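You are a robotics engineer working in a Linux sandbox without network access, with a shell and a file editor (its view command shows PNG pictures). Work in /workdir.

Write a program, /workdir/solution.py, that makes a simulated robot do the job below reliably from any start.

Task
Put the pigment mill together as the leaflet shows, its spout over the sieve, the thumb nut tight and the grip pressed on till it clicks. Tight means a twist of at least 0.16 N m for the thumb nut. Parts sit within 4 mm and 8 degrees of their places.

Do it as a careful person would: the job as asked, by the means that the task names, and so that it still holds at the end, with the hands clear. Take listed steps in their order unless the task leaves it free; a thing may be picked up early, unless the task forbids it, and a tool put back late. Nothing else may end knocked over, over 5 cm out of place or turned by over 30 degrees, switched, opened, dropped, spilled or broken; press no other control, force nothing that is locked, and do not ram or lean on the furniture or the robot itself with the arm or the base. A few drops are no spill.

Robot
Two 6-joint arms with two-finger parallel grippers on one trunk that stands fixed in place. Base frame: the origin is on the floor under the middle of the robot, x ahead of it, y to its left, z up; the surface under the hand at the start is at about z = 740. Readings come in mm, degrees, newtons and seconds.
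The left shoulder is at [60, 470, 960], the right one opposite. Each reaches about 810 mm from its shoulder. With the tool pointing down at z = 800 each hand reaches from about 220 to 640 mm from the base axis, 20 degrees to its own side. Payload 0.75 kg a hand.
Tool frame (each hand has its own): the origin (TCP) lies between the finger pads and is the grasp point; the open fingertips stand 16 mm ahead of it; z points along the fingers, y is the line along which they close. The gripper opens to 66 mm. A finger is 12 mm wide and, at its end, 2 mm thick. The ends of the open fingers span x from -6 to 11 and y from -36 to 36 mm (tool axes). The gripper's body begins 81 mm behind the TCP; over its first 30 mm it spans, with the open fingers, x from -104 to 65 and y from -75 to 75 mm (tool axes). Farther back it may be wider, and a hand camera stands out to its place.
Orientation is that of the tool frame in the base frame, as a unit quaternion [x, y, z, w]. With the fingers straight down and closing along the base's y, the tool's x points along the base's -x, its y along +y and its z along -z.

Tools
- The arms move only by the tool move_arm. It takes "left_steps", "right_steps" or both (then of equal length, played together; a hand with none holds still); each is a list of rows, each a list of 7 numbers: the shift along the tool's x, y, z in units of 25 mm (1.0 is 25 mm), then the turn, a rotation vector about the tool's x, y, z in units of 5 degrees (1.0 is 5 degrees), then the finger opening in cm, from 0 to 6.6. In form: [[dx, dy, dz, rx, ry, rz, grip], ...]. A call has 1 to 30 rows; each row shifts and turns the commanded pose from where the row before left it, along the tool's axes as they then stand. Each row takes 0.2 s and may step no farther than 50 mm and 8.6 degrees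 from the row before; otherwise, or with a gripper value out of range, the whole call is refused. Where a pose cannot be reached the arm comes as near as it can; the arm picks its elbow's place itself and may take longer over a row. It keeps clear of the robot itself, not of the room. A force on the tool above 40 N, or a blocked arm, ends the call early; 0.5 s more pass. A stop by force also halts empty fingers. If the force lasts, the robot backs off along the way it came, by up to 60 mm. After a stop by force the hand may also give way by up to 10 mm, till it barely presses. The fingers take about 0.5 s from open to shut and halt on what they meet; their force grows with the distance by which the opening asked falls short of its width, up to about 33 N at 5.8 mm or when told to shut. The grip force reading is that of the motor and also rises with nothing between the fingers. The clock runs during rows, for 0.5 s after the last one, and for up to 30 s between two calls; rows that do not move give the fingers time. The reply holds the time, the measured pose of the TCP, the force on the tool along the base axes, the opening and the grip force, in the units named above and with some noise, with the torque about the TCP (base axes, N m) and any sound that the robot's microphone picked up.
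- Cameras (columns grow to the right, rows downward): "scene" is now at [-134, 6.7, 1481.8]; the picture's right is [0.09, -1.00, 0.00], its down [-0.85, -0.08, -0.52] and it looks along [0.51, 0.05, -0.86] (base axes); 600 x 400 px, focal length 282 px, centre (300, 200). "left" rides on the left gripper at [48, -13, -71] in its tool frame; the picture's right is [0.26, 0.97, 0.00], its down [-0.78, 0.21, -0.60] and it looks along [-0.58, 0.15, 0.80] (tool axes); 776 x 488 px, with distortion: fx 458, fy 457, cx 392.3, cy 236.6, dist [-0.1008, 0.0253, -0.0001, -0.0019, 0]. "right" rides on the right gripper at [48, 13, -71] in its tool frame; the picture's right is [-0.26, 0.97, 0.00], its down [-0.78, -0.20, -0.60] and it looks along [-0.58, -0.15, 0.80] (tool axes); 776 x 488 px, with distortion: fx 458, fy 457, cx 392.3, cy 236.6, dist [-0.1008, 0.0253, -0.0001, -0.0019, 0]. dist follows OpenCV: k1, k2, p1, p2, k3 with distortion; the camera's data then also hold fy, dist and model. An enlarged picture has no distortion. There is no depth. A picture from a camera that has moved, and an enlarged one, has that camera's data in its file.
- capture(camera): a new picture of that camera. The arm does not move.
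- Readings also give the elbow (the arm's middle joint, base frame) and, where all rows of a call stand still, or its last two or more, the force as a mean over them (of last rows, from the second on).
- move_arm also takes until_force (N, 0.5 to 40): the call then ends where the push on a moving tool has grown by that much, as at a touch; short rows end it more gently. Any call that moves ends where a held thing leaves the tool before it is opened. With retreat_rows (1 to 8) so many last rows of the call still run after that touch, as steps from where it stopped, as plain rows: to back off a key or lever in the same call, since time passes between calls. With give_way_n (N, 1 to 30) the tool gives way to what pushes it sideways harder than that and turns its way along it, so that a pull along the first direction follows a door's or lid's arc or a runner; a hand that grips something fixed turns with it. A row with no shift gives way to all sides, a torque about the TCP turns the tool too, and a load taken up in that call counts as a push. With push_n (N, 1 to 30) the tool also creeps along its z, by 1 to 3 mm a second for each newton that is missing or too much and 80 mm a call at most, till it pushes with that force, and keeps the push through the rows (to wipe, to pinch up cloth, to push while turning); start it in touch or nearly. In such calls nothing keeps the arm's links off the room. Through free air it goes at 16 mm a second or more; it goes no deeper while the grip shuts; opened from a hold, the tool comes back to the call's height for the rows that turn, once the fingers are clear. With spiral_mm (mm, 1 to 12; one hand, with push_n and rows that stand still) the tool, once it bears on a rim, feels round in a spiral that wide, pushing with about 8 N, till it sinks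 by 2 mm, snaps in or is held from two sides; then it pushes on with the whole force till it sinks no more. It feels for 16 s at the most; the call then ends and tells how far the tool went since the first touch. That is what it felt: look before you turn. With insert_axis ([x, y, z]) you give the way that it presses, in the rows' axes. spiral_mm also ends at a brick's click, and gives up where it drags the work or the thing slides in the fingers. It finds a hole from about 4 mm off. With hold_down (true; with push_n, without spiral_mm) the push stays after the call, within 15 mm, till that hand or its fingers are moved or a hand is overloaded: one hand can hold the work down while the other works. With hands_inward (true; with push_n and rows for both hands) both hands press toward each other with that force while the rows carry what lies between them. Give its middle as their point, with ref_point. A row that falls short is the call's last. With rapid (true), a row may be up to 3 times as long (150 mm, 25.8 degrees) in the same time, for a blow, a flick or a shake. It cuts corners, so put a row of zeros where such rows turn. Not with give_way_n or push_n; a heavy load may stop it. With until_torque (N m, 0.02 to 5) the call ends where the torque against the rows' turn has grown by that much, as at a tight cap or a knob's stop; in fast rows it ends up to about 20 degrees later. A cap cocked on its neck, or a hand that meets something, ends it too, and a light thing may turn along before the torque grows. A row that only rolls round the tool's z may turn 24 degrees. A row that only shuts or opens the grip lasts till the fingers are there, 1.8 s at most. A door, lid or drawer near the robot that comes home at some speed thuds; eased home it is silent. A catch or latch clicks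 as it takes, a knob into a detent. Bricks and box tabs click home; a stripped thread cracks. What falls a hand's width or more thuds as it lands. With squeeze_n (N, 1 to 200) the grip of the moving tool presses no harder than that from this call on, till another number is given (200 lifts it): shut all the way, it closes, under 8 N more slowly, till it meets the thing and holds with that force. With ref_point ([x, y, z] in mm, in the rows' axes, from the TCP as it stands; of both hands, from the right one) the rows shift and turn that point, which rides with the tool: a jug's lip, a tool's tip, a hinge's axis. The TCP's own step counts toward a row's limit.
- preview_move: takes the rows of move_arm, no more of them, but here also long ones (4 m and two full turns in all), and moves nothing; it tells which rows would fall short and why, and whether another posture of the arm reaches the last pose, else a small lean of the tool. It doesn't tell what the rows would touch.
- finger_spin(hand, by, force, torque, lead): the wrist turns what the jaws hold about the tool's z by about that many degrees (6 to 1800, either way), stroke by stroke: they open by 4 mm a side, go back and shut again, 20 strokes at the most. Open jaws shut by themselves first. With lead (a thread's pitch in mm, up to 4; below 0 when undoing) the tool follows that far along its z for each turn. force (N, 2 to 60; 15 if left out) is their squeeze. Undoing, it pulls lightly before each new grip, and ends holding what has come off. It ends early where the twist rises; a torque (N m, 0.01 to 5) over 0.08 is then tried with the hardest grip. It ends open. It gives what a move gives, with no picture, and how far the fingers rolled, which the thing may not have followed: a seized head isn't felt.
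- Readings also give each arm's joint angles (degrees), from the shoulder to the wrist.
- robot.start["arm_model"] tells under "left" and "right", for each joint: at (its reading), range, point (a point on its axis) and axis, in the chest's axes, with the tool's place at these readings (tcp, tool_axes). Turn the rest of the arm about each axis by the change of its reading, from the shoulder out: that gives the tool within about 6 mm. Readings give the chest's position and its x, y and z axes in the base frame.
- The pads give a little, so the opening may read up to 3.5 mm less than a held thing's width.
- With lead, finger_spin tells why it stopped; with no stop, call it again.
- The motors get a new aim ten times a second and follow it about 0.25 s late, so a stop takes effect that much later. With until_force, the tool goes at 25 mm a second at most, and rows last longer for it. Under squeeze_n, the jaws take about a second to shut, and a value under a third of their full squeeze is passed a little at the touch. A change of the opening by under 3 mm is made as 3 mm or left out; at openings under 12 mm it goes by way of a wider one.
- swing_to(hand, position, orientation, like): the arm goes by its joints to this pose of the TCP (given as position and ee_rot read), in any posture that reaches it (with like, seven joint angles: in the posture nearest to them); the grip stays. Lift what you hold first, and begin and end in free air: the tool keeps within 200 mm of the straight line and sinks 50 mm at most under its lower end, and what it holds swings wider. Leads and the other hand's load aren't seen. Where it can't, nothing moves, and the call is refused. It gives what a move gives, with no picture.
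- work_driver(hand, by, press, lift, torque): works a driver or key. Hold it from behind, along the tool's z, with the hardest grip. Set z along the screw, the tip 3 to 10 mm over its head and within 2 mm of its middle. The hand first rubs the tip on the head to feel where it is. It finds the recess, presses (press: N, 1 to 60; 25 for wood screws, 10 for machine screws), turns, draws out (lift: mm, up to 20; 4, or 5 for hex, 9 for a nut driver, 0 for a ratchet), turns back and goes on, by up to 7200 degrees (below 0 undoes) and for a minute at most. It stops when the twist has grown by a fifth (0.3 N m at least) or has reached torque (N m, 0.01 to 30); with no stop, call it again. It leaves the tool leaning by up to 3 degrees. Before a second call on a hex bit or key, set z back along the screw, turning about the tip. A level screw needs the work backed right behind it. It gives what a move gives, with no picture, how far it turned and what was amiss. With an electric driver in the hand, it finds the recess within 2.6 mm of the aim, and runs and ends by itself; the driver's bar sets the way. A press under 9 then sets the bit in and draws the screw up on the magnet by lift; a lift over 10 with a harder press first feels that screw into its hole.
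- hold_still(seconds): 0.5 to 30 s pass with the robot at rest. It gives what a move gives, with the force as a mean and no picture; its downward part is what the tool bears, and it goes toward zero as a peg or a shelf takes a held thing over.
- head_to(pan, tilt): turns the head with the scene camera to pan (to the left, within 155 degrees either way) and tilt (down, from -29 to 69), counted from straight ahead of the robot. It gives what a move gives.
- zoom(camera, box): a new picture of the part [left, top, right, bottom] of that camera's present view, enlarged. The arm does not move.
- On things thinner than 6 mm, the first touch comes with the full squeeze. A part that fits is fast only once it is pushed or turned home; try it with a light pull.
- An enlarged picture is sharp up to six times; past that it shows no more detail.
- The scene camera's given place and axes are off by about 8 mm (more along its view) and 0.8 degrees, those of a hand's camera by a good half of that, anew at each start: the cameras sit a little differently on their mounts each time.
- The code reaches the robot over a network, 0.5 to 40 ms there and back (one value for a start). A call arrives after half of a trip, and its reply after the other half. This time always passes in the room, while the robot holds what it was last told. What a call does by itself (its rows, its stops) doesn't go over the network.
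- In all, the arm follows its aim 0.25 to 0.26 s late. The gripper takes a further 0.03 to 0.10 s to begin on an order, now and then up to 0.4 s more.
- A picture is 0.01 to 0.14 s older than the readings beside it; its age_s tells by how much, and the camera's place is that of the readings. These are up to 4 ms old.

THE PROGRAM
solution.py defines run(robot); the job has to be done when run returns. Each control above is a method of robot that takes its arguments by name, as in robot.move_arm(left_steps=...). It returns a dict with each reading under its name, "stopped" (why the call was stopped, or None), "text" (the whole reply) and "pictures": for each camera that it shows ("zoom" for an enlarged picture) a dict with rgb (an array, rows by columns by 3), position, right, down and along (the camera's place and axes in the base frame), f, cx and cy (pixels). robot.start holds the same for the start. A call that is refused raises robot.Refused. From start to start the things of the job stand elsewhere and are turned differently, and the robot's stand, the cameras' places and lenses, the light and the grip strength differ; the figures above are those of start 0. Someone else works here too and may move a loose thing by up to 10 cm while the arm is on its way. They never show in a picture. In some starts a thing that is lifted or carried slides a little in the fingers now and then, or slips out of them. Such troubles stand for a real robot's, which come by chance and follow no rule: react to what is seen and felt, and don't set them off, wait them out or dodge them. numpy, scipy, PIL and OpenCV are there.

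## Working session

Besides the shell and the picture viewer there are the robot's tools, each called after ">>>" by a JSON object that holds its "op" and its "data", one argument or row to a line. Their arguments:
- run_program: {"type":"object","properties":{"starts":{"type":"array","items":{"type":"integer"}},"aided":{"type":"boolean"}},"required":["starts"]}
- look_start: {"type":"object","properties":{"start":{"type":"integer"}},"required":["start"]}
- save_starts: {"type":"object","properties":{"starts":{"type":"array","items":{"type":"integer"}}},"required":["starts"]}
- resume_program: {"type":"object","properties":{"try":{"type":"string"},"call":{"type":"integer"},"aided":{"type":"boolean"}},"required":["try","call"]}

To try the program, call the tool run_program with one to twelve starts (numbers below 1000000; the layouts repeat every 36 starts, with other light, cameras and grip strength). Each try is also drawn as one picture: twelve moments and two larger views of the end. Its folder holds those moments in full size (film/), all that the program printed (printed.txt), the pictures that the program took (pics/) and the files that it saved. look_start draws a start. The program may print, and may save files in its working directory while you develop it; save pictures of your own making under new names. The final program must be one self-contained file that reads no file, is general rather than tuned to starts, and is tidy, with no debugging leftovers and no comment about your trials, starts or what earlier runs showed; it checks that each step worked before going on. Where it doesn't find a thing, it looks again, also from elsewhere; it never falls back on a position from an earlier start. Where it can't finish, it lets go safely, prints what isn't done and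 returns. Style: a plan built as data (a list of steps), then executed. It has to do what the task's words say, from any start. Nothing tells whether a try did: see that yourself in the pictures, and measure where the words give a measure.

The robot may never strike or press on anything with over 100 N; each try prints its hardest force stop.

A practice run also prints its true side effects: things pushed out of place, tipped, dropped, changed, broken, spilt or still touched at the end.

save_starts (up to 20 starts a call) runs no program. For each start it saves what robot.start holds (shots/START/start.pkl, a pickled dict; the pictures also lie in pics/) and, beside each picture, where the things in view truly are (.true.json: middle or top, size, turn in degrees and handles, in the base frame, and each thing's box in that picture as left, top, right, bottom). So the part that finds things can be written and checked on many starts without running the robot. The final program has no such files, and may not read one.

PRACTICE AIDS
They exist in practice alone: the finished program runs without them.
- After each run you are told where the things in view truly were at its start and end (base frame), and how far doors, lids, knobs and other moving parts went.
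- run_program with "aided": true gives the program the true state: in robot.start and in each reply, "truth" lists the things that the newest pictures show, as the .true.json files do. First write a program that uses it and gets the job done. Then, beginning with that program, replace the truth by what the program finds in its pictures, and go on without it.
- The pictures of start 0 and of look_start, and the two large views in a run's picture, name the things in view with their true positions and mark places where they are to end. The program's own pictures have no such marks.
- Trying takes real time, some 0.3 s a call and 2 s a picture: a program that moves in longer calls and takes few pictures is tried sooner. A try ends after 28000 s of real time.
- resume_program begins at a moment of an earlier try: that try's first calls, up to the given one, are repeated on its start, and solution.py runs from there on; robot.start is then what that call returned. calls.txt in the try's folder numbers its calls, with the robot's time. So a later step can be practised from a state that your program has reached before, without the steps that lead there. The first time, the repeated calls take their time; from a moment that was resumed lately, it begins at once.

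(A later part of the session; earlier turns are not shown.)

```bash
cd /workdir && ls && wc -l src/*.py && cat src/g_job.py
```

```text
data
dev
leaf.png
m.png
m2.png
m_scene.png
pics
runs
shots
solution.py
src
start0
   256 src/a_geometry.py
   239 src/b_vision.py
   248 src/c_shapes.py
   291 src/d_arm.py
   403 src/e_plan.py
   278 src/f_find.py
   647 src/g_job.py
  2362 total
# ----------------------------------------------------------------------------
# The work
# ----------------------------------------------------------------------------

FIRST_STROKE = 40.0
TWIST = 0.27
SLIDES = (0, 6, 12, 18, -6, 24)
GRIP_PUSHES = (6, 9, 12, 15)
TURNING = ("runner stone", "crank")


class Fitter:
    def __init__(self, robot):
        self.link = Link(robot)
        self.bench = Bench(self.link)
        self.lookout = Lookout(self.bench)
        self.arms, self.parts = self.link.arms, self.bench.parts
        self.handy, self.clicks_before = None, 0

    # Getting ready

    def survey(self):
        for arm in self.arms:
            arm.take_stock()
            self.bench.park(arm)
        self.lookout.find_stand()
        self.lookout.find_leaflet()
        self.lookout.find_parts()

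    def find_camera(self, arm):
        """Finds where the hand's camera sits from the fingers' outlines."""
        pairs = []
        for opening in (WIDE_OPEN, 40, 16):
            arm.grip(opening, rest=3)
            view = arm.look()
            fingers = [Frame(finger.T, arm.tool, finger.shape) for finger in arm.fingers]
            if not pairs:
                outlines = [outline(view, finger, fingers)[1:] for finger in fingers]
                _, offset = best_shifts(slide(view, *map(np.concatenate, zip(*outlines)), 60, 4), 4, 1)[0]
                middle = view.pixels(arm.tool.T[:3, 3])
                arm.camera.T[:3, 3] += (view.ray(middle) - view.ray(middle + offset)) @ arm.tool.T[:3, :3] * 90
            pairs += [(view, finger) for finger in fingers]
        fit(pairs, {arm.camera: (4, 0.3)}, reaches=(30, 20, 12, 8))
        scores = fit(pairs, {arm.camera: (2, 0.2)}, reaches=(4, 2, 2))
        log(arm.name, 'camera', arm.camera.T[:3, 3], np.array(scores)[:, 0])  #DEV
        arm.grip(WIDE_OPEN)
        return np.median([score for score, _ in scores]) > 0.6

    def sight_stand(self, arm):
        """Calibrates an arm by one more picture of the stand."""
        bench, view, things = self.bench, arm.look(), self.bench.solids()
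        bodies, expected, results = [bench.stand, bench.brackets], arm.tool.T, []
        for _, middle, offset in matches(view, bench.stand, things, 40 if len(arm.sightings) > 1 else 110, count=3):
            arm.tool.T = expected
            swing_camera(view, arm.tool, middle, offset)
            fit([(view, body) for body in bodies], {arm.tool: (10, 3)}, things, (16, 12, 8, 6))
            scores = fit([(view, body) for body in bodies], {arm.tool: (5, 1.5)}, things, (4, 3, 2))
            results.append((np.average([s for s, _ in scores], weights=[n + 1 for _, n in scores]), arm.tool.T))
        score, arm.tool.T = max(results, key=lambda result: result[0], default=(0, expected))
        dev_draw('calib', view, bodies, things, (score, gap(expected, arm.tool.T)))  #DEV
        if score > 0.45:
            arm.calibrate(arm.tool.T, apply(bench.stand.world, (25, 0, 50)))
        arm.tool.T = arm.tool_at(arm.q)

    def calibrate(self, side):
        arm = self.arms[side == "right"]
        bench, target = self.bench, apply(self.bench.stand.world, (25, 0, 50))
        postures, _ = bench.viewpoints(arm, target, (240, 300, 370), (-30, -15, 0, 15, 30), 40, bench.other(arm).bodies())
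        postures = postures[np.abs(postures[:, 5]) < 100]
        visited, camera_found = [], False
        while len(arm.sightings) < 6:
            if len(visited) >= min(12, len(postures)):
                raise Trouble(f"the {arm.name} hand does not see the stand")
            if visited:
                novelty = norm((postures[:, None] - visited) * (3, 2, 1.5, 1, 1, 0.5), axis=2).min(1)
            else:
                novelty = -norm(postures[:, 3:] - (0, 70, 0), axis=1)
            visited.append(postures[novelty.argmax()])
            bench.travel(arm, visited[-1], margin=35.0)
            camera_found = camera_found or self.find_camera(arm)
            if camera_found:
                self.sight_stand(arm)
        bench.park(arm)

    def set_ready(self):
        """Moves each part that lies badly to a free place on the board."""
        self.lookout.find_parts()
        for part in self.parts.values():
            if part.moves_left and part.found and self.bench.badly_placed(part):
                part.moves_left -= 1
                self.locate(part)
                self.set_aside(part)
                part.moves_left = 0

    # Taking a part

    def locate(self, part):
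        """Looks over the loose parts with the head, and for this one with the hands if the head does not see it."""
        bench = self.bench
        bench.park_both()
        self.lookout.find_parts(part)
        places = apply(bench.board.world, at_height(list(itertools.product((-270, -50, 160, 370), (-190, 110))), 0))
        for place in sorted(places, key=lambda place: norm(place - part.centre)):
            if part.found:
                return
            options = [(strain(q) + 6 * sight[2], arm, q) for arm in self.arms
                       for q, sight in zip(*bench.viewpoints(arm, place, (300, 360), range(-30, 31, 15), 30))]
            if options:
                _, arm, q = min(options, key=lambda option: option[0])
                bench.park(bench.other(arm))
                arm.opening = WIDE_OPEN
                bench.travel(arm, q, margin=30.0)
                Search(bench, arm.look()).find(part, wanted=True, least=0.62)
        if not part.found:
            raise Trouble(f"the {part.name} is nowhere to be seen")

    def spot(self, arm, part, reach):
        """Looks for a loose part within reach mm of where it is thought to lie."""
        view, things = arm.look(), self.bench.solids()
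        expected, centre = part.T, part.centre
        pixel, results = view.pixels(centre), [(0.0, expected)]

        def best_with(starts, reaches):
            for part.T in starts:
                fit([(view, part)], {part: (4, 4, 4 if part.on_mill else 1.5, 4, 4, 4)}, things, reaches)
                results.append((fit([(view, part)], {part: (2, 2, 1, 2, 2, 2)}, things, (4, 3, 2))[0][0], part.T))
            return max(results, key=lambda result: result[0])

        found = matches(view, part, things, reach * view.f[0] / norm(centre - view.frame.world[:3, 3]), count=3)
        score, T = best_with([pose(level_point(view, pixel + offset, centre[2]) - centre) @ expected for *_, offset in found], (16, 10, 6))
        if score < 0.5:
            score, T = best_with([Search(self.bench, view).match_near(part, centre, reach)[1]], (6,))
        if 0.35 < score < 0.7:
            starts = [pose(step) @ pose(T[:3, 3], expected[:3, :3]) for step in 4 * np.vstack([np.eye(3), -np.eye(3)])]
            score, T = best_with(starts, (12, 8, 6))
        part.T = T
        dev_draw('spot ' + part.name, view, [part], things, (score, gap(expected, part.T)))  #DEV
        log('  ', dev_truth(self, part))  #DEV
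        if score < 0.48:
            part.T, part.found = expected, False
            part.missed_at.append(centre)
            raise Trouble(f"the {part.name} is not where it was")

    def see_in_hand(self, arm, view=None):
        """Finds how the held part sits between the fingers, where it may have slid."""
        part, view, things = arm.held, view or arm.look(), self.bench.solids()
        expected, results, R = part.T, [(0.0, part.T)], arm.tool.T[:3, :3]
        for slid in SLIDES:
            if max(score for score, _ in results) > 0.62:
                break
            part.T = start = pose(-slid * R[2] * (1, 0, 1)) @ expected
            pixel, distance = view.pixels(part.centre), norm(part.centre - view.frame.world[:3, 3])
            for offset in [(0, 0)] + [offset for *_, offset in matches(view, part, things, 50, count=2)]:
                part.T = pose((view.ray(pixel + offset) - view.ray(pixel)) @ R * distance) @ start
                fit([(view, part)], {part: (3, 1, 3, 4, 7, 4)}, things, (20, 14, 9, 6))
                results.append((fit([(view, part)], {part: (1.5, 2.5)}, things, (4, 3, 2))[0][0], part.T))
        score, T = max(results, key=lambda result: result[0])
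        part.T = T if score > 0.35 else expected
        dev_draw('hand ' + part.name, view, [part], things, (score, gap(expected, T)))  #DEV
        return score

    def pick(self, part, move):
        arm, tool, grasp, opening, *_ = move
        log(' grasp', arm.name, 'z', tool[:3, 2], '->', (move.target @ grasp)[:3, 2], 'q', arm.joints_for(tool), arm.joints_for(move.target @ grasp), 'skew', norm(gap(tool, part.world @ grasp)[3:]).round())  #DEV
        bench, planned, approach = self.bench, part.world, inv(part.world) @ tool
        bench.park(bench.other(arm))
        arm.opening = opening
        bench.reach(arm, tool @ shift(z=-BACK_OFF))
        self.spot(arm, part, 25)
        moved = gap(planned @ pose(part.hold), part.world @ pose(part.hold))
        if norm(moved[:3]) > 12 or norm(moved[3:]) > 20:
            raise Trouble(f"the {part.name} lies otherwise than planned for")
        arm.line(part.world @ approach @ shift(z=-22), step=12)
        self.spot(arm, part, 8)
        arm.settle(part.world @ approach, within=1.2, tries=2, step=6)
        arm.grip(0, rest=3)
        log('width', arm.width)  #DEV
        if not max(part.width - 5, 0.5) < arm.width < part.width + 4:
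            raise Trouble(f"the fingers missed the {part.name}")
        part.taken_from = None if part.on_mill else part.world
        arm.held, part.parent, part.T = part, arm.tool, inv(grasp)
        self.lift(arm)
        if self.see_in_hand(arm) < 0.35:
            raise Trouble(f"the {part.name} is not seen in the hand")
        if norm(apply(part.T, grasp[:3, 3])) > 8:
            raise Trouble(f"the {part.name} has slid in the fingers")

    def lift(self, arm):
        """Lifts the held part clear. One that sticks on the mill is let go."""
        part, start, rise = arm.held, arm.tool.T, self.bench.rise(arm.held)
        if not self.bench.over_seat(part):
            return arm.line(lifted(start, rise), step=7, rest=2)
        for height in np.linspace(0, rise, int(rise / 20) + 2)[1:]:
            arm.line(lifted(start, height), step=4, rest=2, learn=False)
            if arm.tool.T[2, 3] < start[2, 3] + height - 11:
                arm.take_stock()
                self.release(arm)
                raise Trouble(f"the {part.name} sticks on the mill")

    def release(self, arm):
        part = arm.held
        self.bench.set_loose(part)
        arm.held, part.on_mill = None, self.bench.over_seat(part)
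        arm.grip(part.opening, rest=2)

    def withdraw(self, arm):
        arm.line(backed_off(arm, arm.tool.T), step=10, rest=2)

    # Putting a part in its place

    def watch(self, arm, target, tools):
        """Brings the other hand to where its camera sees the target from the side."""
        watcher = self.bench.other(arm)
        working = [body for tool in tools for body in arm.bodies(arm.joints_for(tool))]
        postures, sights = self.bench.viewpoints(watcher, target, (210, 260, 330, 420), (20, 30, 40, 50), 30, working)
        if not len(postures):
            raise Trouble("no place to watch from")
        eyes = (watcher.tool_at(postures) @ watcher.camera.T)[:, :3, 3]
        own = unit(np.cross(target - (tools[0] @ arm.camera.T)[:3, 3], UP))
        marks = target + np.vstack([at_height(polygon(14, 6), z) for z in (-12, 6)])
        screens = arm.bodies(arm.joints_for(tools[0])) + [self.bench.stand]
        hidden = np.array([1 - visible_from(eye, marks, screens).mean() for eye in eyes])
        costs = strain(postures) + 4 * hidden + 3 * (1 - np.abs(sights @ own)) + norm(eyes - target, axis=1) / 150
        log('watch', costs.min().round(2), 'hidden', hidden[costs.argmin()].round(2), 'sight', sights[costs.argmin()], 'dist', norm(eyes - target, axis=1)[costs.argmin()].round())  #DEV
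        watcher.opening = WIDE_OPEN
        self.bench.travel(watcher, postures[costs.argmin()], margin=25.0)

    def measure(self, arm, part, rough=False):
        """Takes a picture with each camera to find where the part is. Returns how well it matches."""
        target = part.world[:3, 3] - 20 * UP
        views = [arm.look(), self.bench.other(arm).close_up(target, 85), self.lookout.close_up(target)]
        dev_case(self, arm, part, views, rough)  #DEV
        start = [(frame, frame.T) for frame in (*(hand.tool for hand in self.arms), part, self.bench.stand)]
        scores = self.fit_all(arm, part, views, rough)
        if scores[0] < 0.45 and not rough:
            for frame, T in start:
                frame.T = T
            scores = self.fit_all(arm, part, views, rough=True)
        return max(scores)

    def fit_all(self, arm, part, views, rough):
        """Fits the part, the mill and both hands to the pictures of the working hand, the watching hand and the head.

        Returns how well the part matches in the first two."""
        bench, watcher = self.bench, self.bench.other(arm)
        seated = [other for other in self.parts.values() if other.seated and other is not part]
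        for other in seated:
            bench.set_seated(other)
        things, mill = bench.solids(), [bench.stand] + seated
        pairs = [(view, body) for body in [part] + mill for view in views]
        before = [frame.T for frame in (arm.tool, watcher.tool, part, bench.stand)]  #DEV
        if rough:
            if arm.held is part:
                self.see_in_hand(arm, views[0])
            fit([(views[1], body) for body in mill], {watcher.tool: (3, 0.5)}, things, (22, 15, 10, 6), spacing=9)
            frames, results = (arm.tool, watcher.tool, part), []
            start = [frame.T for frame in frames]
            for step in [np.zeros(3), *scan(pairs, arm.tool, things, (8, 8, 4), 2)]:
                arm.tool.T, watcher.tool.T, part.T = pose(step) @ start[0], start[1], start[2]
                scores = fit(pairs, {arm.tool: (2, 0.4), watcher.tool: (1, 0.2), part: (0.7, 1.0)}, things, (12, 7, 4), spacing=9)
                results.append((sum(score * count for score, count in scores) - 0.1 * norm(gap(start[0], arm.tool.T)[:3]) ** 2,
                                [frame.T for frame in frames]))
                DEV.setdefault('starts', []).append((step, results[-1][0], gap(start[0], arm.tool.T)))  #DEV
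            arm.tool.T, watcher.tool.T, part.T = max(results, key=lambda result: result[0])[1]
        spreads = {other: (other.play[0],) * 2 + (0.25, 0.3, 0.3, other.play[1]) for other in seated}
        spreads.update({arm.tool: (1.0, 0.2), watcher.tool: (1.5, 0.3), part: (1.0, 1.5), bench.stand: (0.3, 0.3, 0.01, 0.01, 0.01, 0.1)})
        scores = fit(pairs, spreads, things, (8, 5, 3, 2))
< truncated lines 290-338 >
...()

    def put_down(self, arm, target):
        part = arm.held
        self.bench.reach(arm, lifted(target, LIFT) @ inv(part.T))
        self.see_in_hand(arm)
        arm.settle(lifted(part.nearest(target), 7) @ inv(part.T), within=1.5, tries=2)
        arm.line(lifted(part.nearest(target), -3) @ inv(part.T), step=3, rest=0, learn=False)
        self.release(arm)
        part.T = part.nearest(pose((*part.T[:2, 3], target[2, 3]), target[:3, :3]))
        self.withdraw(arm)

    def hover(self, arm, seat, turn):
        """Brings the held part over its seat, and the other hand to where it can watch."""
        part = arm.held
        tools = [lifted(seat, rise) @ inv(part.T) for rise in (part.entry, part.clear + 25, 0)]
        self.bench.reach(arm, lifted(seat, part.clear + 18) @ inv(part.T))
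        last = seat @ rz(turn) @ inv(part.T)
        self.watch(arm, lifted(seat, part.entry)[:3, 3], tools + [last, last @ shift(z=-BACK_OFF)])
        if part.clear > part.entry:
            self.align(arm, part.clear + 10, 2.5)
            arm.line(lifted(part.nearest(self.bench.seat(part)), part.entry + 7) @ inv(part.T), step=7)

    def thread_on(self, arm, floor=0.0):
        """Lowers the held part onto its seat, or to this height above it."""
        part = arm.held
        for radius in (1.5, 2, 2.5, 2.5):
            self.align(arm, part.entry + 5, 1.2)
            height = self.lower(arm, floor, radius)
            self.measure(arm, part, rough=True)
            log('height', height, self.bench.offset(part))  #DEV
            if self.bench.offset(part)[0] < 3:
                return
            arm.line(lifted(arm.tool.T, part.entry + 5 - height), step=4, rest=2, learn=False)
        raise Trouble(f"the {part.name} does not go on")

    def square_up(self, arm):
        """Turns the held part about the spindle till it is square with the stand."""
        part = arm.held
        for _ in range(3):
            yaw = twist(inv(part.world) @ part.nearest(self.bench.stand.world @ part.seat))
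            log('square', yaw)  #DEV
            if abs(yaw) < 0.8:
                return
            arm.line(part.world @ rz(yaw) @ inv(part.T), step=2, learn=False)
            self.measure(arm, part)

    def set_aside(self, part):
        """Puts a part in a free place on the board, if a hand can take it. Returns whether one could."""
        move = self.bench.next_move(part, aside=True)
        if move is not None:
            self.pick(part, move)
            self.put_down(move.arm, move.target)
        return move is not None

    def make_room(self, part):
        """Helps with a part that no hand can take: moves another out of its way, or pushes it into the open."""
        bench = self.bench
        if not any(self.set_aside(other) for other in bench.hindrances(part)):
            arm, tool, push = bench.best_shove(part)
            log('shove', arm.name, tool[:3, 3], tool[:3, 2], push)  #DEV
            bench.park(bench.other(arm))
            arm.opening = 0
            bench.reach(arm, lifted(tool, LIFT))
            arm.settle(tool, within=1.5, tries=2, step=6)
            arm.line(pose(push) @ tool, step=5, learn=False)
            arm.line(lifted(pose(push - 4 * unit(push)) @ tool, LIFT), step=7, rest=2)
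            part.T = pose(push - 9 * unit(push)) @ part.T
        self.locate(part)

    def bring(self, part, turn=0.0):
        """Takes a part, by way of the board if need be, and holds it over its seat. Returns the arm that holds it."""
        for _ in range(6):
            move = self.bench.next_move(part, turn)
            if move is None:
                self.make_room(part)
                continue
            self.pick(part, move)
            if move.last:
                self.hover(move.arm, move.target, turn)
                return move.arm
            self.put_down(move.arm, move.target)
        raise Trouble(f"the {part.name} could not be brought into a good grip")

    def leave(self, arm):
        """Lets go of the held part and checks that it sits in its place."""
        part = arm.held
        self.release(arm)
        self.withdraw(arm)
        part.T = lifted(part.T, max(-self.bench.height(part), 0))
        part.found = self.measure(arm, part, rough=True) > 0.35
        log('SEATED', part.name, gap(part.nearest(self.bench.stand.world @ part.seat), part.world), dev_truth(self, part))  #DEV
        if not self.sits(part):
            raise Trouble(f"the {part.name} does not sit in its place")
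        self.bench.set_seated(part)

    def sits(self, part):
        distance, angle = self.bench.offset(part)
        return part.found and distance < 3 and angle < 4.5

    def place(self, name):
        part = self.parts[name]
        self.locate(part)
        if self.sits(part):
            return self.bench.set_seated(part)
        arm = self.bring(part)
        self.thread_on(arm)
        if part.name in TURNING:
            self.square_up(arm)
        self.leave(arm)

    # The thumb nut

    def arc(self, part, tool, angle, step):
        """The tool poses, at most step degrees apart, of a turn about the part's seat."""
        seat = self.bench.seat(part)
        return np.array([seat @ rz(a) @ inv(seat) @ tool for a in np.linspace(0, angle, int(abs(angle) / step) + 2)])

    def start_thread(self, part):
        """Sets the nut on the spindle's tip and gives it a first turn."""
        arm = self.bring(part, turn=-FIRST_STROKE)
        for attempt in range(5):
            self.align(arm, part.entry + 5, 1.0)
            pressed = lifted(part.nearest(self.bench.seat(part)), THREAD_START - 3.5)
            arm.line(pressed @ inv(part.T), step=4, rest=0, learn=False)
            self.stir(arm, pressed, 1.5 + 0.3 * attempt, 0)
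            self.measure(arm, part, rough=True)
            miss = gap(part.nearest(lifted(self.bench.seat(part), THREAD_START)), part.world)
            log('thread', miss, dev_truth(self, part))  #DEV
            if norm(miss[:2]) < 1.6 and miss[2] < 0.8 and norm(miss[3:]) < 4:
                break
            arm.line(lifted(arm.tool.T, 7), step=4, rest=2, learn=False)
        else:
            raise Trouble(f"the {part.name} does not find the thread")
        tools = self.arc(part, lifted(part.world, -2) @ inv(part.T), -FIRST_STROKE, 5)
        arm.follow(arm.joints_for(tools[1:]), learn=False)
        self.release(arm)
        self.withdraw(arm)
        part.found = self.measure(arm, part, rough=True) > 0.35
        if not self.on_thread(part):
            raise Trouble(f"the {part.name} has not caught the thread")
        self.handy = arm

    def on_thread(self, part):
        return part.found and self.bench.over_seat(part) and self.bench.height(part) < THREAD_START + 1.2 and lean(part.world) < 5

    def screw_on(self, name):
        part = self.parts[name]
        if not self.on_thread(part):
            self.locate(part)
        if not self.on_thread(part):
            self.start_thread(part)
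        self.screw_tight(part)

    def screw_tight(self, part):
        """Turns the nut down stroke by stroke till the twist stops the hand twice in a row."""
        bench = self.bench
        arm, grasp, angle = bench.best_stroke(part, self.handy)
        log('strokes', arm.name, angle, grasp[:3, 2])  #DEV
        height, stops, idle, unseen = bench.height(part), 0, 0, np.inf

        def first_pose():
            return lifted(bench.seat(part), height) @ grasp

        bench.park(bench.other(arm))
        arm.opening = part.opening
        bench.reach(arm, backed_off(arm, first_pose()))
        self.watch(arm, part.centre, [*self.arc(part, first_pose(), -angle, 20), arm.tool.T])
        part.found = self.measure(arm, part, rough=True) > 0.35
        if not self.on_thread(part):
            raise Trouble(f"the {part.name} is not seen on the spindle")
        arm.line(first_pose(), step=6)
        for _ in range(int(1.5 * THREAD_START / PITCH * 360 / angle) + 6):
            travel = PITCH * angle / 360
            if unseen > 400 or height < travel + 0.6:
                part.T = part.nearest(lifted(bench.seat(part), height))
                part.found = self.measure(arm, part) > 0.35
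                if not part.found:
                    raise Trouble(f"the {part.name} is not seen on the spindle")
                height, unseen = bench.height(part), 0
                log('nut at', height, dev_truth(self, part))  #DEV
                idle += height < 0.45
                if height < 0.8 and (stops >= 2 or idle > 2 + 150 / angle):
                    self.withdraw(arm)
                    return bench.set_seated(part)
                if stops >= 4:
                    raise Trouble(f"the {part.name} binds before it is down")
                arm.settle(first_pose(), within=1.5, tries=1)
            tools = self.arc(part, first_pose(), -angle, 3 if height < travel + 0.4 else 7.9)
            arm.grip(0)
            if abs(arm.width - part.width) > 3.5:
                raise Trouble(f"the fingers missed the {part.name}")
            stopped = arm.follow(arm.joints_for(tools[1:]), learn=False, until_torque=TWIST)["stopped"]
            log(' stroke', DEV['last'][arm.name + '_ft_torque'], gap(tools[-1], arm.tool.T))  #DEV
            arm.grip(part.opening)
            turned = min(np.linspace(0, angle, len(tools))[np.argmin([norm(gap(T, arm.tool.T)[3:]) for T in tools])], angle)
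            if stopped:
                arm.take_stock()
            stops, unseen = (stops + 1, np.inf) if stopped else (0, unseen + angle)
            height = max(height - PITCH * turned / 360, 0)
            arm.follow(arm.joints_for(self.arc(part, first_pose(), -turned, 7.9)[-2::-1]))
        raise Trouble(f"the {part.name} does not get tight")

    # The grip

    def clicked(self):
        return self.link.clicks > self.clicks_before

    def press(self, arm, forces):
        """Presses straight down, harder and harder, till the click is heard or the fingers slide."""
        start, q = arm.tool.T, arm.q
        for arm.push in forces:
            arm.follow([q], rest=2, learn=False)
            log('push', arm.push, DEV['last'][arm.name + '_force'], gap(start, arm.tool.T), self.clicked())  #DEV
            if self.clicked() or norm(gap(start, arm.tool.T)[:3]) > 4.5:
                break
        for arm.push in np.linspace(arm.push, 0, 4)[1:]:
            arm.follow([q], learn=False)

    def press_top(self, part):
        """Presses on the part's top with shut fingers, which bear more than their grip does."""
        bench = self.bench
        arm, touch = bench.best_press(part)
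        bench.park(bench.other(arm))
        arm.opening = 0
        bench.reach(arm, lifted(part.world, LIFT) @ touch)
        self.watch(arm, part.centre, [lifted(part.world, rise) @ touch for rise in (0, LIFT)])
        part.found = self.measure(arm, part, rough=True) > 0.35
        if not self.sits(part):
            raise Trouble(f"the {part.name} is not on its pin")
        arm.settle(lifted(part.world, 5) @ touch, within=1.0, step=5)
        arm.line(lifted(part.world, -2) @ touch, step=3, learn=False)
        self.press(arm, range(8, 37, 4))
        arm.line(lifted(part.world, LIFT) @ touch, step=6, rest=2)

    def press_on(self, name):
        part = self.parts[name]
        if not part.seated:
            self.locate(part)
        if not self.sits(part):
            self.bench.set_loose(part)
            arm = self.bring(part)
            self.clicks_before = self.link.clicks
            self.thread_on(arm, floor=1.5)
            self.press(arm, GRIP_PUSHES)
            self.leave(arm)
        if not self.clicked():
            self.press_top(part)
        if not self.clicked():
            raise Trouble(f"the {part.name} has not clicked")

    # Ending a step, well or badly

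    def stand_clear(self):
        self.bench.park_both()

    def free_hands(self):
        """Takes both hands away from the work; a part that is still held is put down on the board."""
        bench = self.bench
        for arm in sorted(self.arms, key=lambda arm: arm.held is not None):
            arm.take_stock()
            part = arm.held
            if part is not None and arm.width > 0.2 * part.width:
                self.see_in_hand(arm)
                self.lift(arm)
                self.put_down(arm, bench.resting_place(arm))
            else:
                if part is not None:
                    self.release(arm)
                    part.found = False
                elif arm.opening == 0:
                    arm.grip(min(arm.width + 20, WIDE_OPEN), rest=2)
                if clearance(*arm.feelers(arm.q, arm.width), bench.obstacles(), cap=15.0)[0] < 15:
                    self.withdraw(arm)
            bench.park(arm)


def attempt(action, *arguments):
    """Runs an action; returns what went wrong, if anything."""
    try:
        action(*arguments)
    except (Trouble, ArithmeticError, LookupError, ValueError, RuntimeError, cv2.error) as trouble:
        log('TROUBLE', action.__name__, arguments, trouble, '' if isinstance(trouble, Trouble) else traceback.format_exc())  #DEV
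        return str(trouble) or type(trouble).__name__
    return None


PLAN = [
    ("find the stand and the parts", Fitter.survey),
    ("calibrate the left arm", Fitter.calibrate, "left"),
    ("calibrate the right arm", Fitter.calibrate, "right"),
    ("move parts that lie badly", Fitter.set_ready),
    ("put the cup into the ring", Fitter.place, "cup"),
    ("put the sieve on the cup", Fitter.place, "sieve"),
    ("put the pan on the post, its spout over the sieve", Fitter.place, "pan"),
    ("put the bed stone on the post", Fitter.place, "bed stone"),
    ("put the runner stone on the bed stone", Fitter.place, "runner stone"),
    ("put the crank on the runner stone", Fitter.place, "crank"),
    ("put the collar on the crank", Fitter.place, "collar"),
    ("screw the thumb nut tight", Fitter.screw_on, "thumb nut"),
    ("press the grip on till it clicks", Fitter.press_on, "grip"),
    ("take the hands away", Fitter.stand_clear),
]
TRIES = 9


def carry_out(fitter, words, action, *arguments):
    """Does one step of the plan, freeing the hands and beginning anew when it goes wrong. Returns whether it is done."""
    for _ in range(TRIES):
        trouble = attempt(action, fitter, *arguments)
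        if trouble is None:
            return True
        print(f"Could not {words}: {trouble}.")
        if all(attempt(fitter.free_hands) for _ in range(3)):
            break
        checkpoint(fitter, f'trouble{DEV["calls"]}')  #DEV
    return False


def execute(fitter, plan):
    for number, step in enumerate(plan):
        if not carry_out(fitter, *step):
            print("Not done: " + "; ".join(words for words, *_ in plan[number:]) + ".")
            return
        checkpoint(fitter, f'{len(PLAN) - len(plan) + number + 1}')  #DEV
    print("The mill is put together.")


def run(robot):
    execute(Fitter(robot), PLAN)
```

```bash
cd /workdir && sed -n 225,290p src/g_job.py
```

```text
        watcher.opening = WIDE_OPEN
        self.bench.travel(watcher, postures[costs.argmin()], margin=25.0)

    def measure(self, arm, part, rough=False):
        """Takes a picture with each camera to find where the part is. Returns how well it matches."""
        target = part.world[:3, 3] - 20 * UP
        views = [arm.look(), self.bench.other(arm).close_up(target, 85), self.lookout.close_up(target)]
        dev_case(self, arm, part, views, rough)  #DEV
        start = [(frame, frame.T) for frame in (*(hand.tool for hand in self.arms), part, self.bench.stand)]
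        scores = self.fit_all(arm, part, views, rough)
        if scores[0] < 0.45 and not rough:
            for frame, T in start:
                frame.T = T
            scores = self.fit_all(arm, part, views, rough=True)
        return max(scores)

    def fit_all(self, arm, part, views, rough):
        """Fits the part, the mill and both hands to the pictures of the working hand, the watching hand and the head.

        Returns how well the part matches in the first two."""
        bench, watcher = self.bench, self.bench.other(arm)
        seated = [other for other in self.parts.values() if other.seated and other is not part]
        for other in seated:
            bench.set_seated(other)
        things, mill = bench.solids(), [bench.stand] + seated
        pairs = [(view, body) for body in [part] + mill for view in views]
        before = [frame.T for frame in (arm.tool, watcher.tool, part, bench.stand)]  #DEV
        if rough:
            if arm.held is part:
                self.see_in_hand(arm, views[0])
            fit([(views[1], body) for body in mill], {watcher.tool: (3, 0.5)}, things, (22, 15, 10, 6), spacing=9)
            frames, results = (arm.tool, watcher.tool, part), []
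            start = [frame.T for frame in frames]
            for step in [np.zeros(3), *scan(pairs, arm.tool, things, (8, 8, 4), 2)]:
                arm.tool.T, watcher.tool.T, part.T = pose(step) @ start[0], start[1], start[2]
                scores = fit(pairs, {arm.tool: (2, 0.4), watcher.tool: (1, 0.2), part: (0.7, 1.0)}, things, (12, 7, 4), spacing=9)
                results.append((sum(score * count for score, count in scores) - 0.1 * norm(gap(start[0], arm.tool.T)[:3]) ** 2,
                                [frame.T for frame in frames]))
                DEV.setdefault('starts', []).append((step, results[-1][0], gap(start[0], arm.tool.T)))  #DEV
            arm.tool.T, watcher.tool.T, part.T = max(results, key=lambda result: result[0])[1]
        spreads = {other: (other.play[0],) * 2 + (0.25, 0.3, 0.3, other.play[1]) for other in seated}
        spreads.update({arm.tool: (1.0, 0.2), watcher.tool: (1.5, 0.3), part: (1.0, 1.5), bench.stand: (0.3, 0.3, 0.01, 0.01, 0.01, 0.1)})
        scores = fit(pairs, spreads, things, (8, 5, 3, 2))
        for view in views: dev_draw('measure ' + part.name, view, [part] + mill, things, (np.array(scores)[:6, 0], *[gap(T, f.T) for T, f in zip(before, (arm.tool, watcher.tool, part, bench.stand))]) if view is views[0] else '')  #DEV
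        for hand in self.arms:
            hand.set_trim(hand.tool.T)
        return scores[0][0], scores[1][0]

    def align(self, arm, height, within):
        """Brings the held part over its seat, at this height, by what both cameras see."""
        part = arm.held
        for attempt in range(4):
            believed = part.world
            if self.measure(arm, part, rough=attempt == 0) < 0.35:
                raise Trouble(f"the {part.name} is not seen in the hand")
            goal = part.nearest(lifted(self.bench.seat(part), height))
            miss, surprise = gap(part.world, goal), gap(believed, part.world)
            log(' align', miss, 'surprise', surprise, dev_truth(self, part))  #DEV
            if norm(miss[:2]) < within and abs(miss[2]) < 3.5 and norm(miss[3:]) < 1.5:
                return
            arm.settle(goal @ inv(part.T), within, tries=2, step=5)
            if norm(surprise[:3]) < within / 2 and norm(miss[:3]) < 6:
                return

    def stir(self, arm, target, radius, turn):
        """Leads the held part round the target in a spiral, turning it to and fro, so that it finds its way in."""
```

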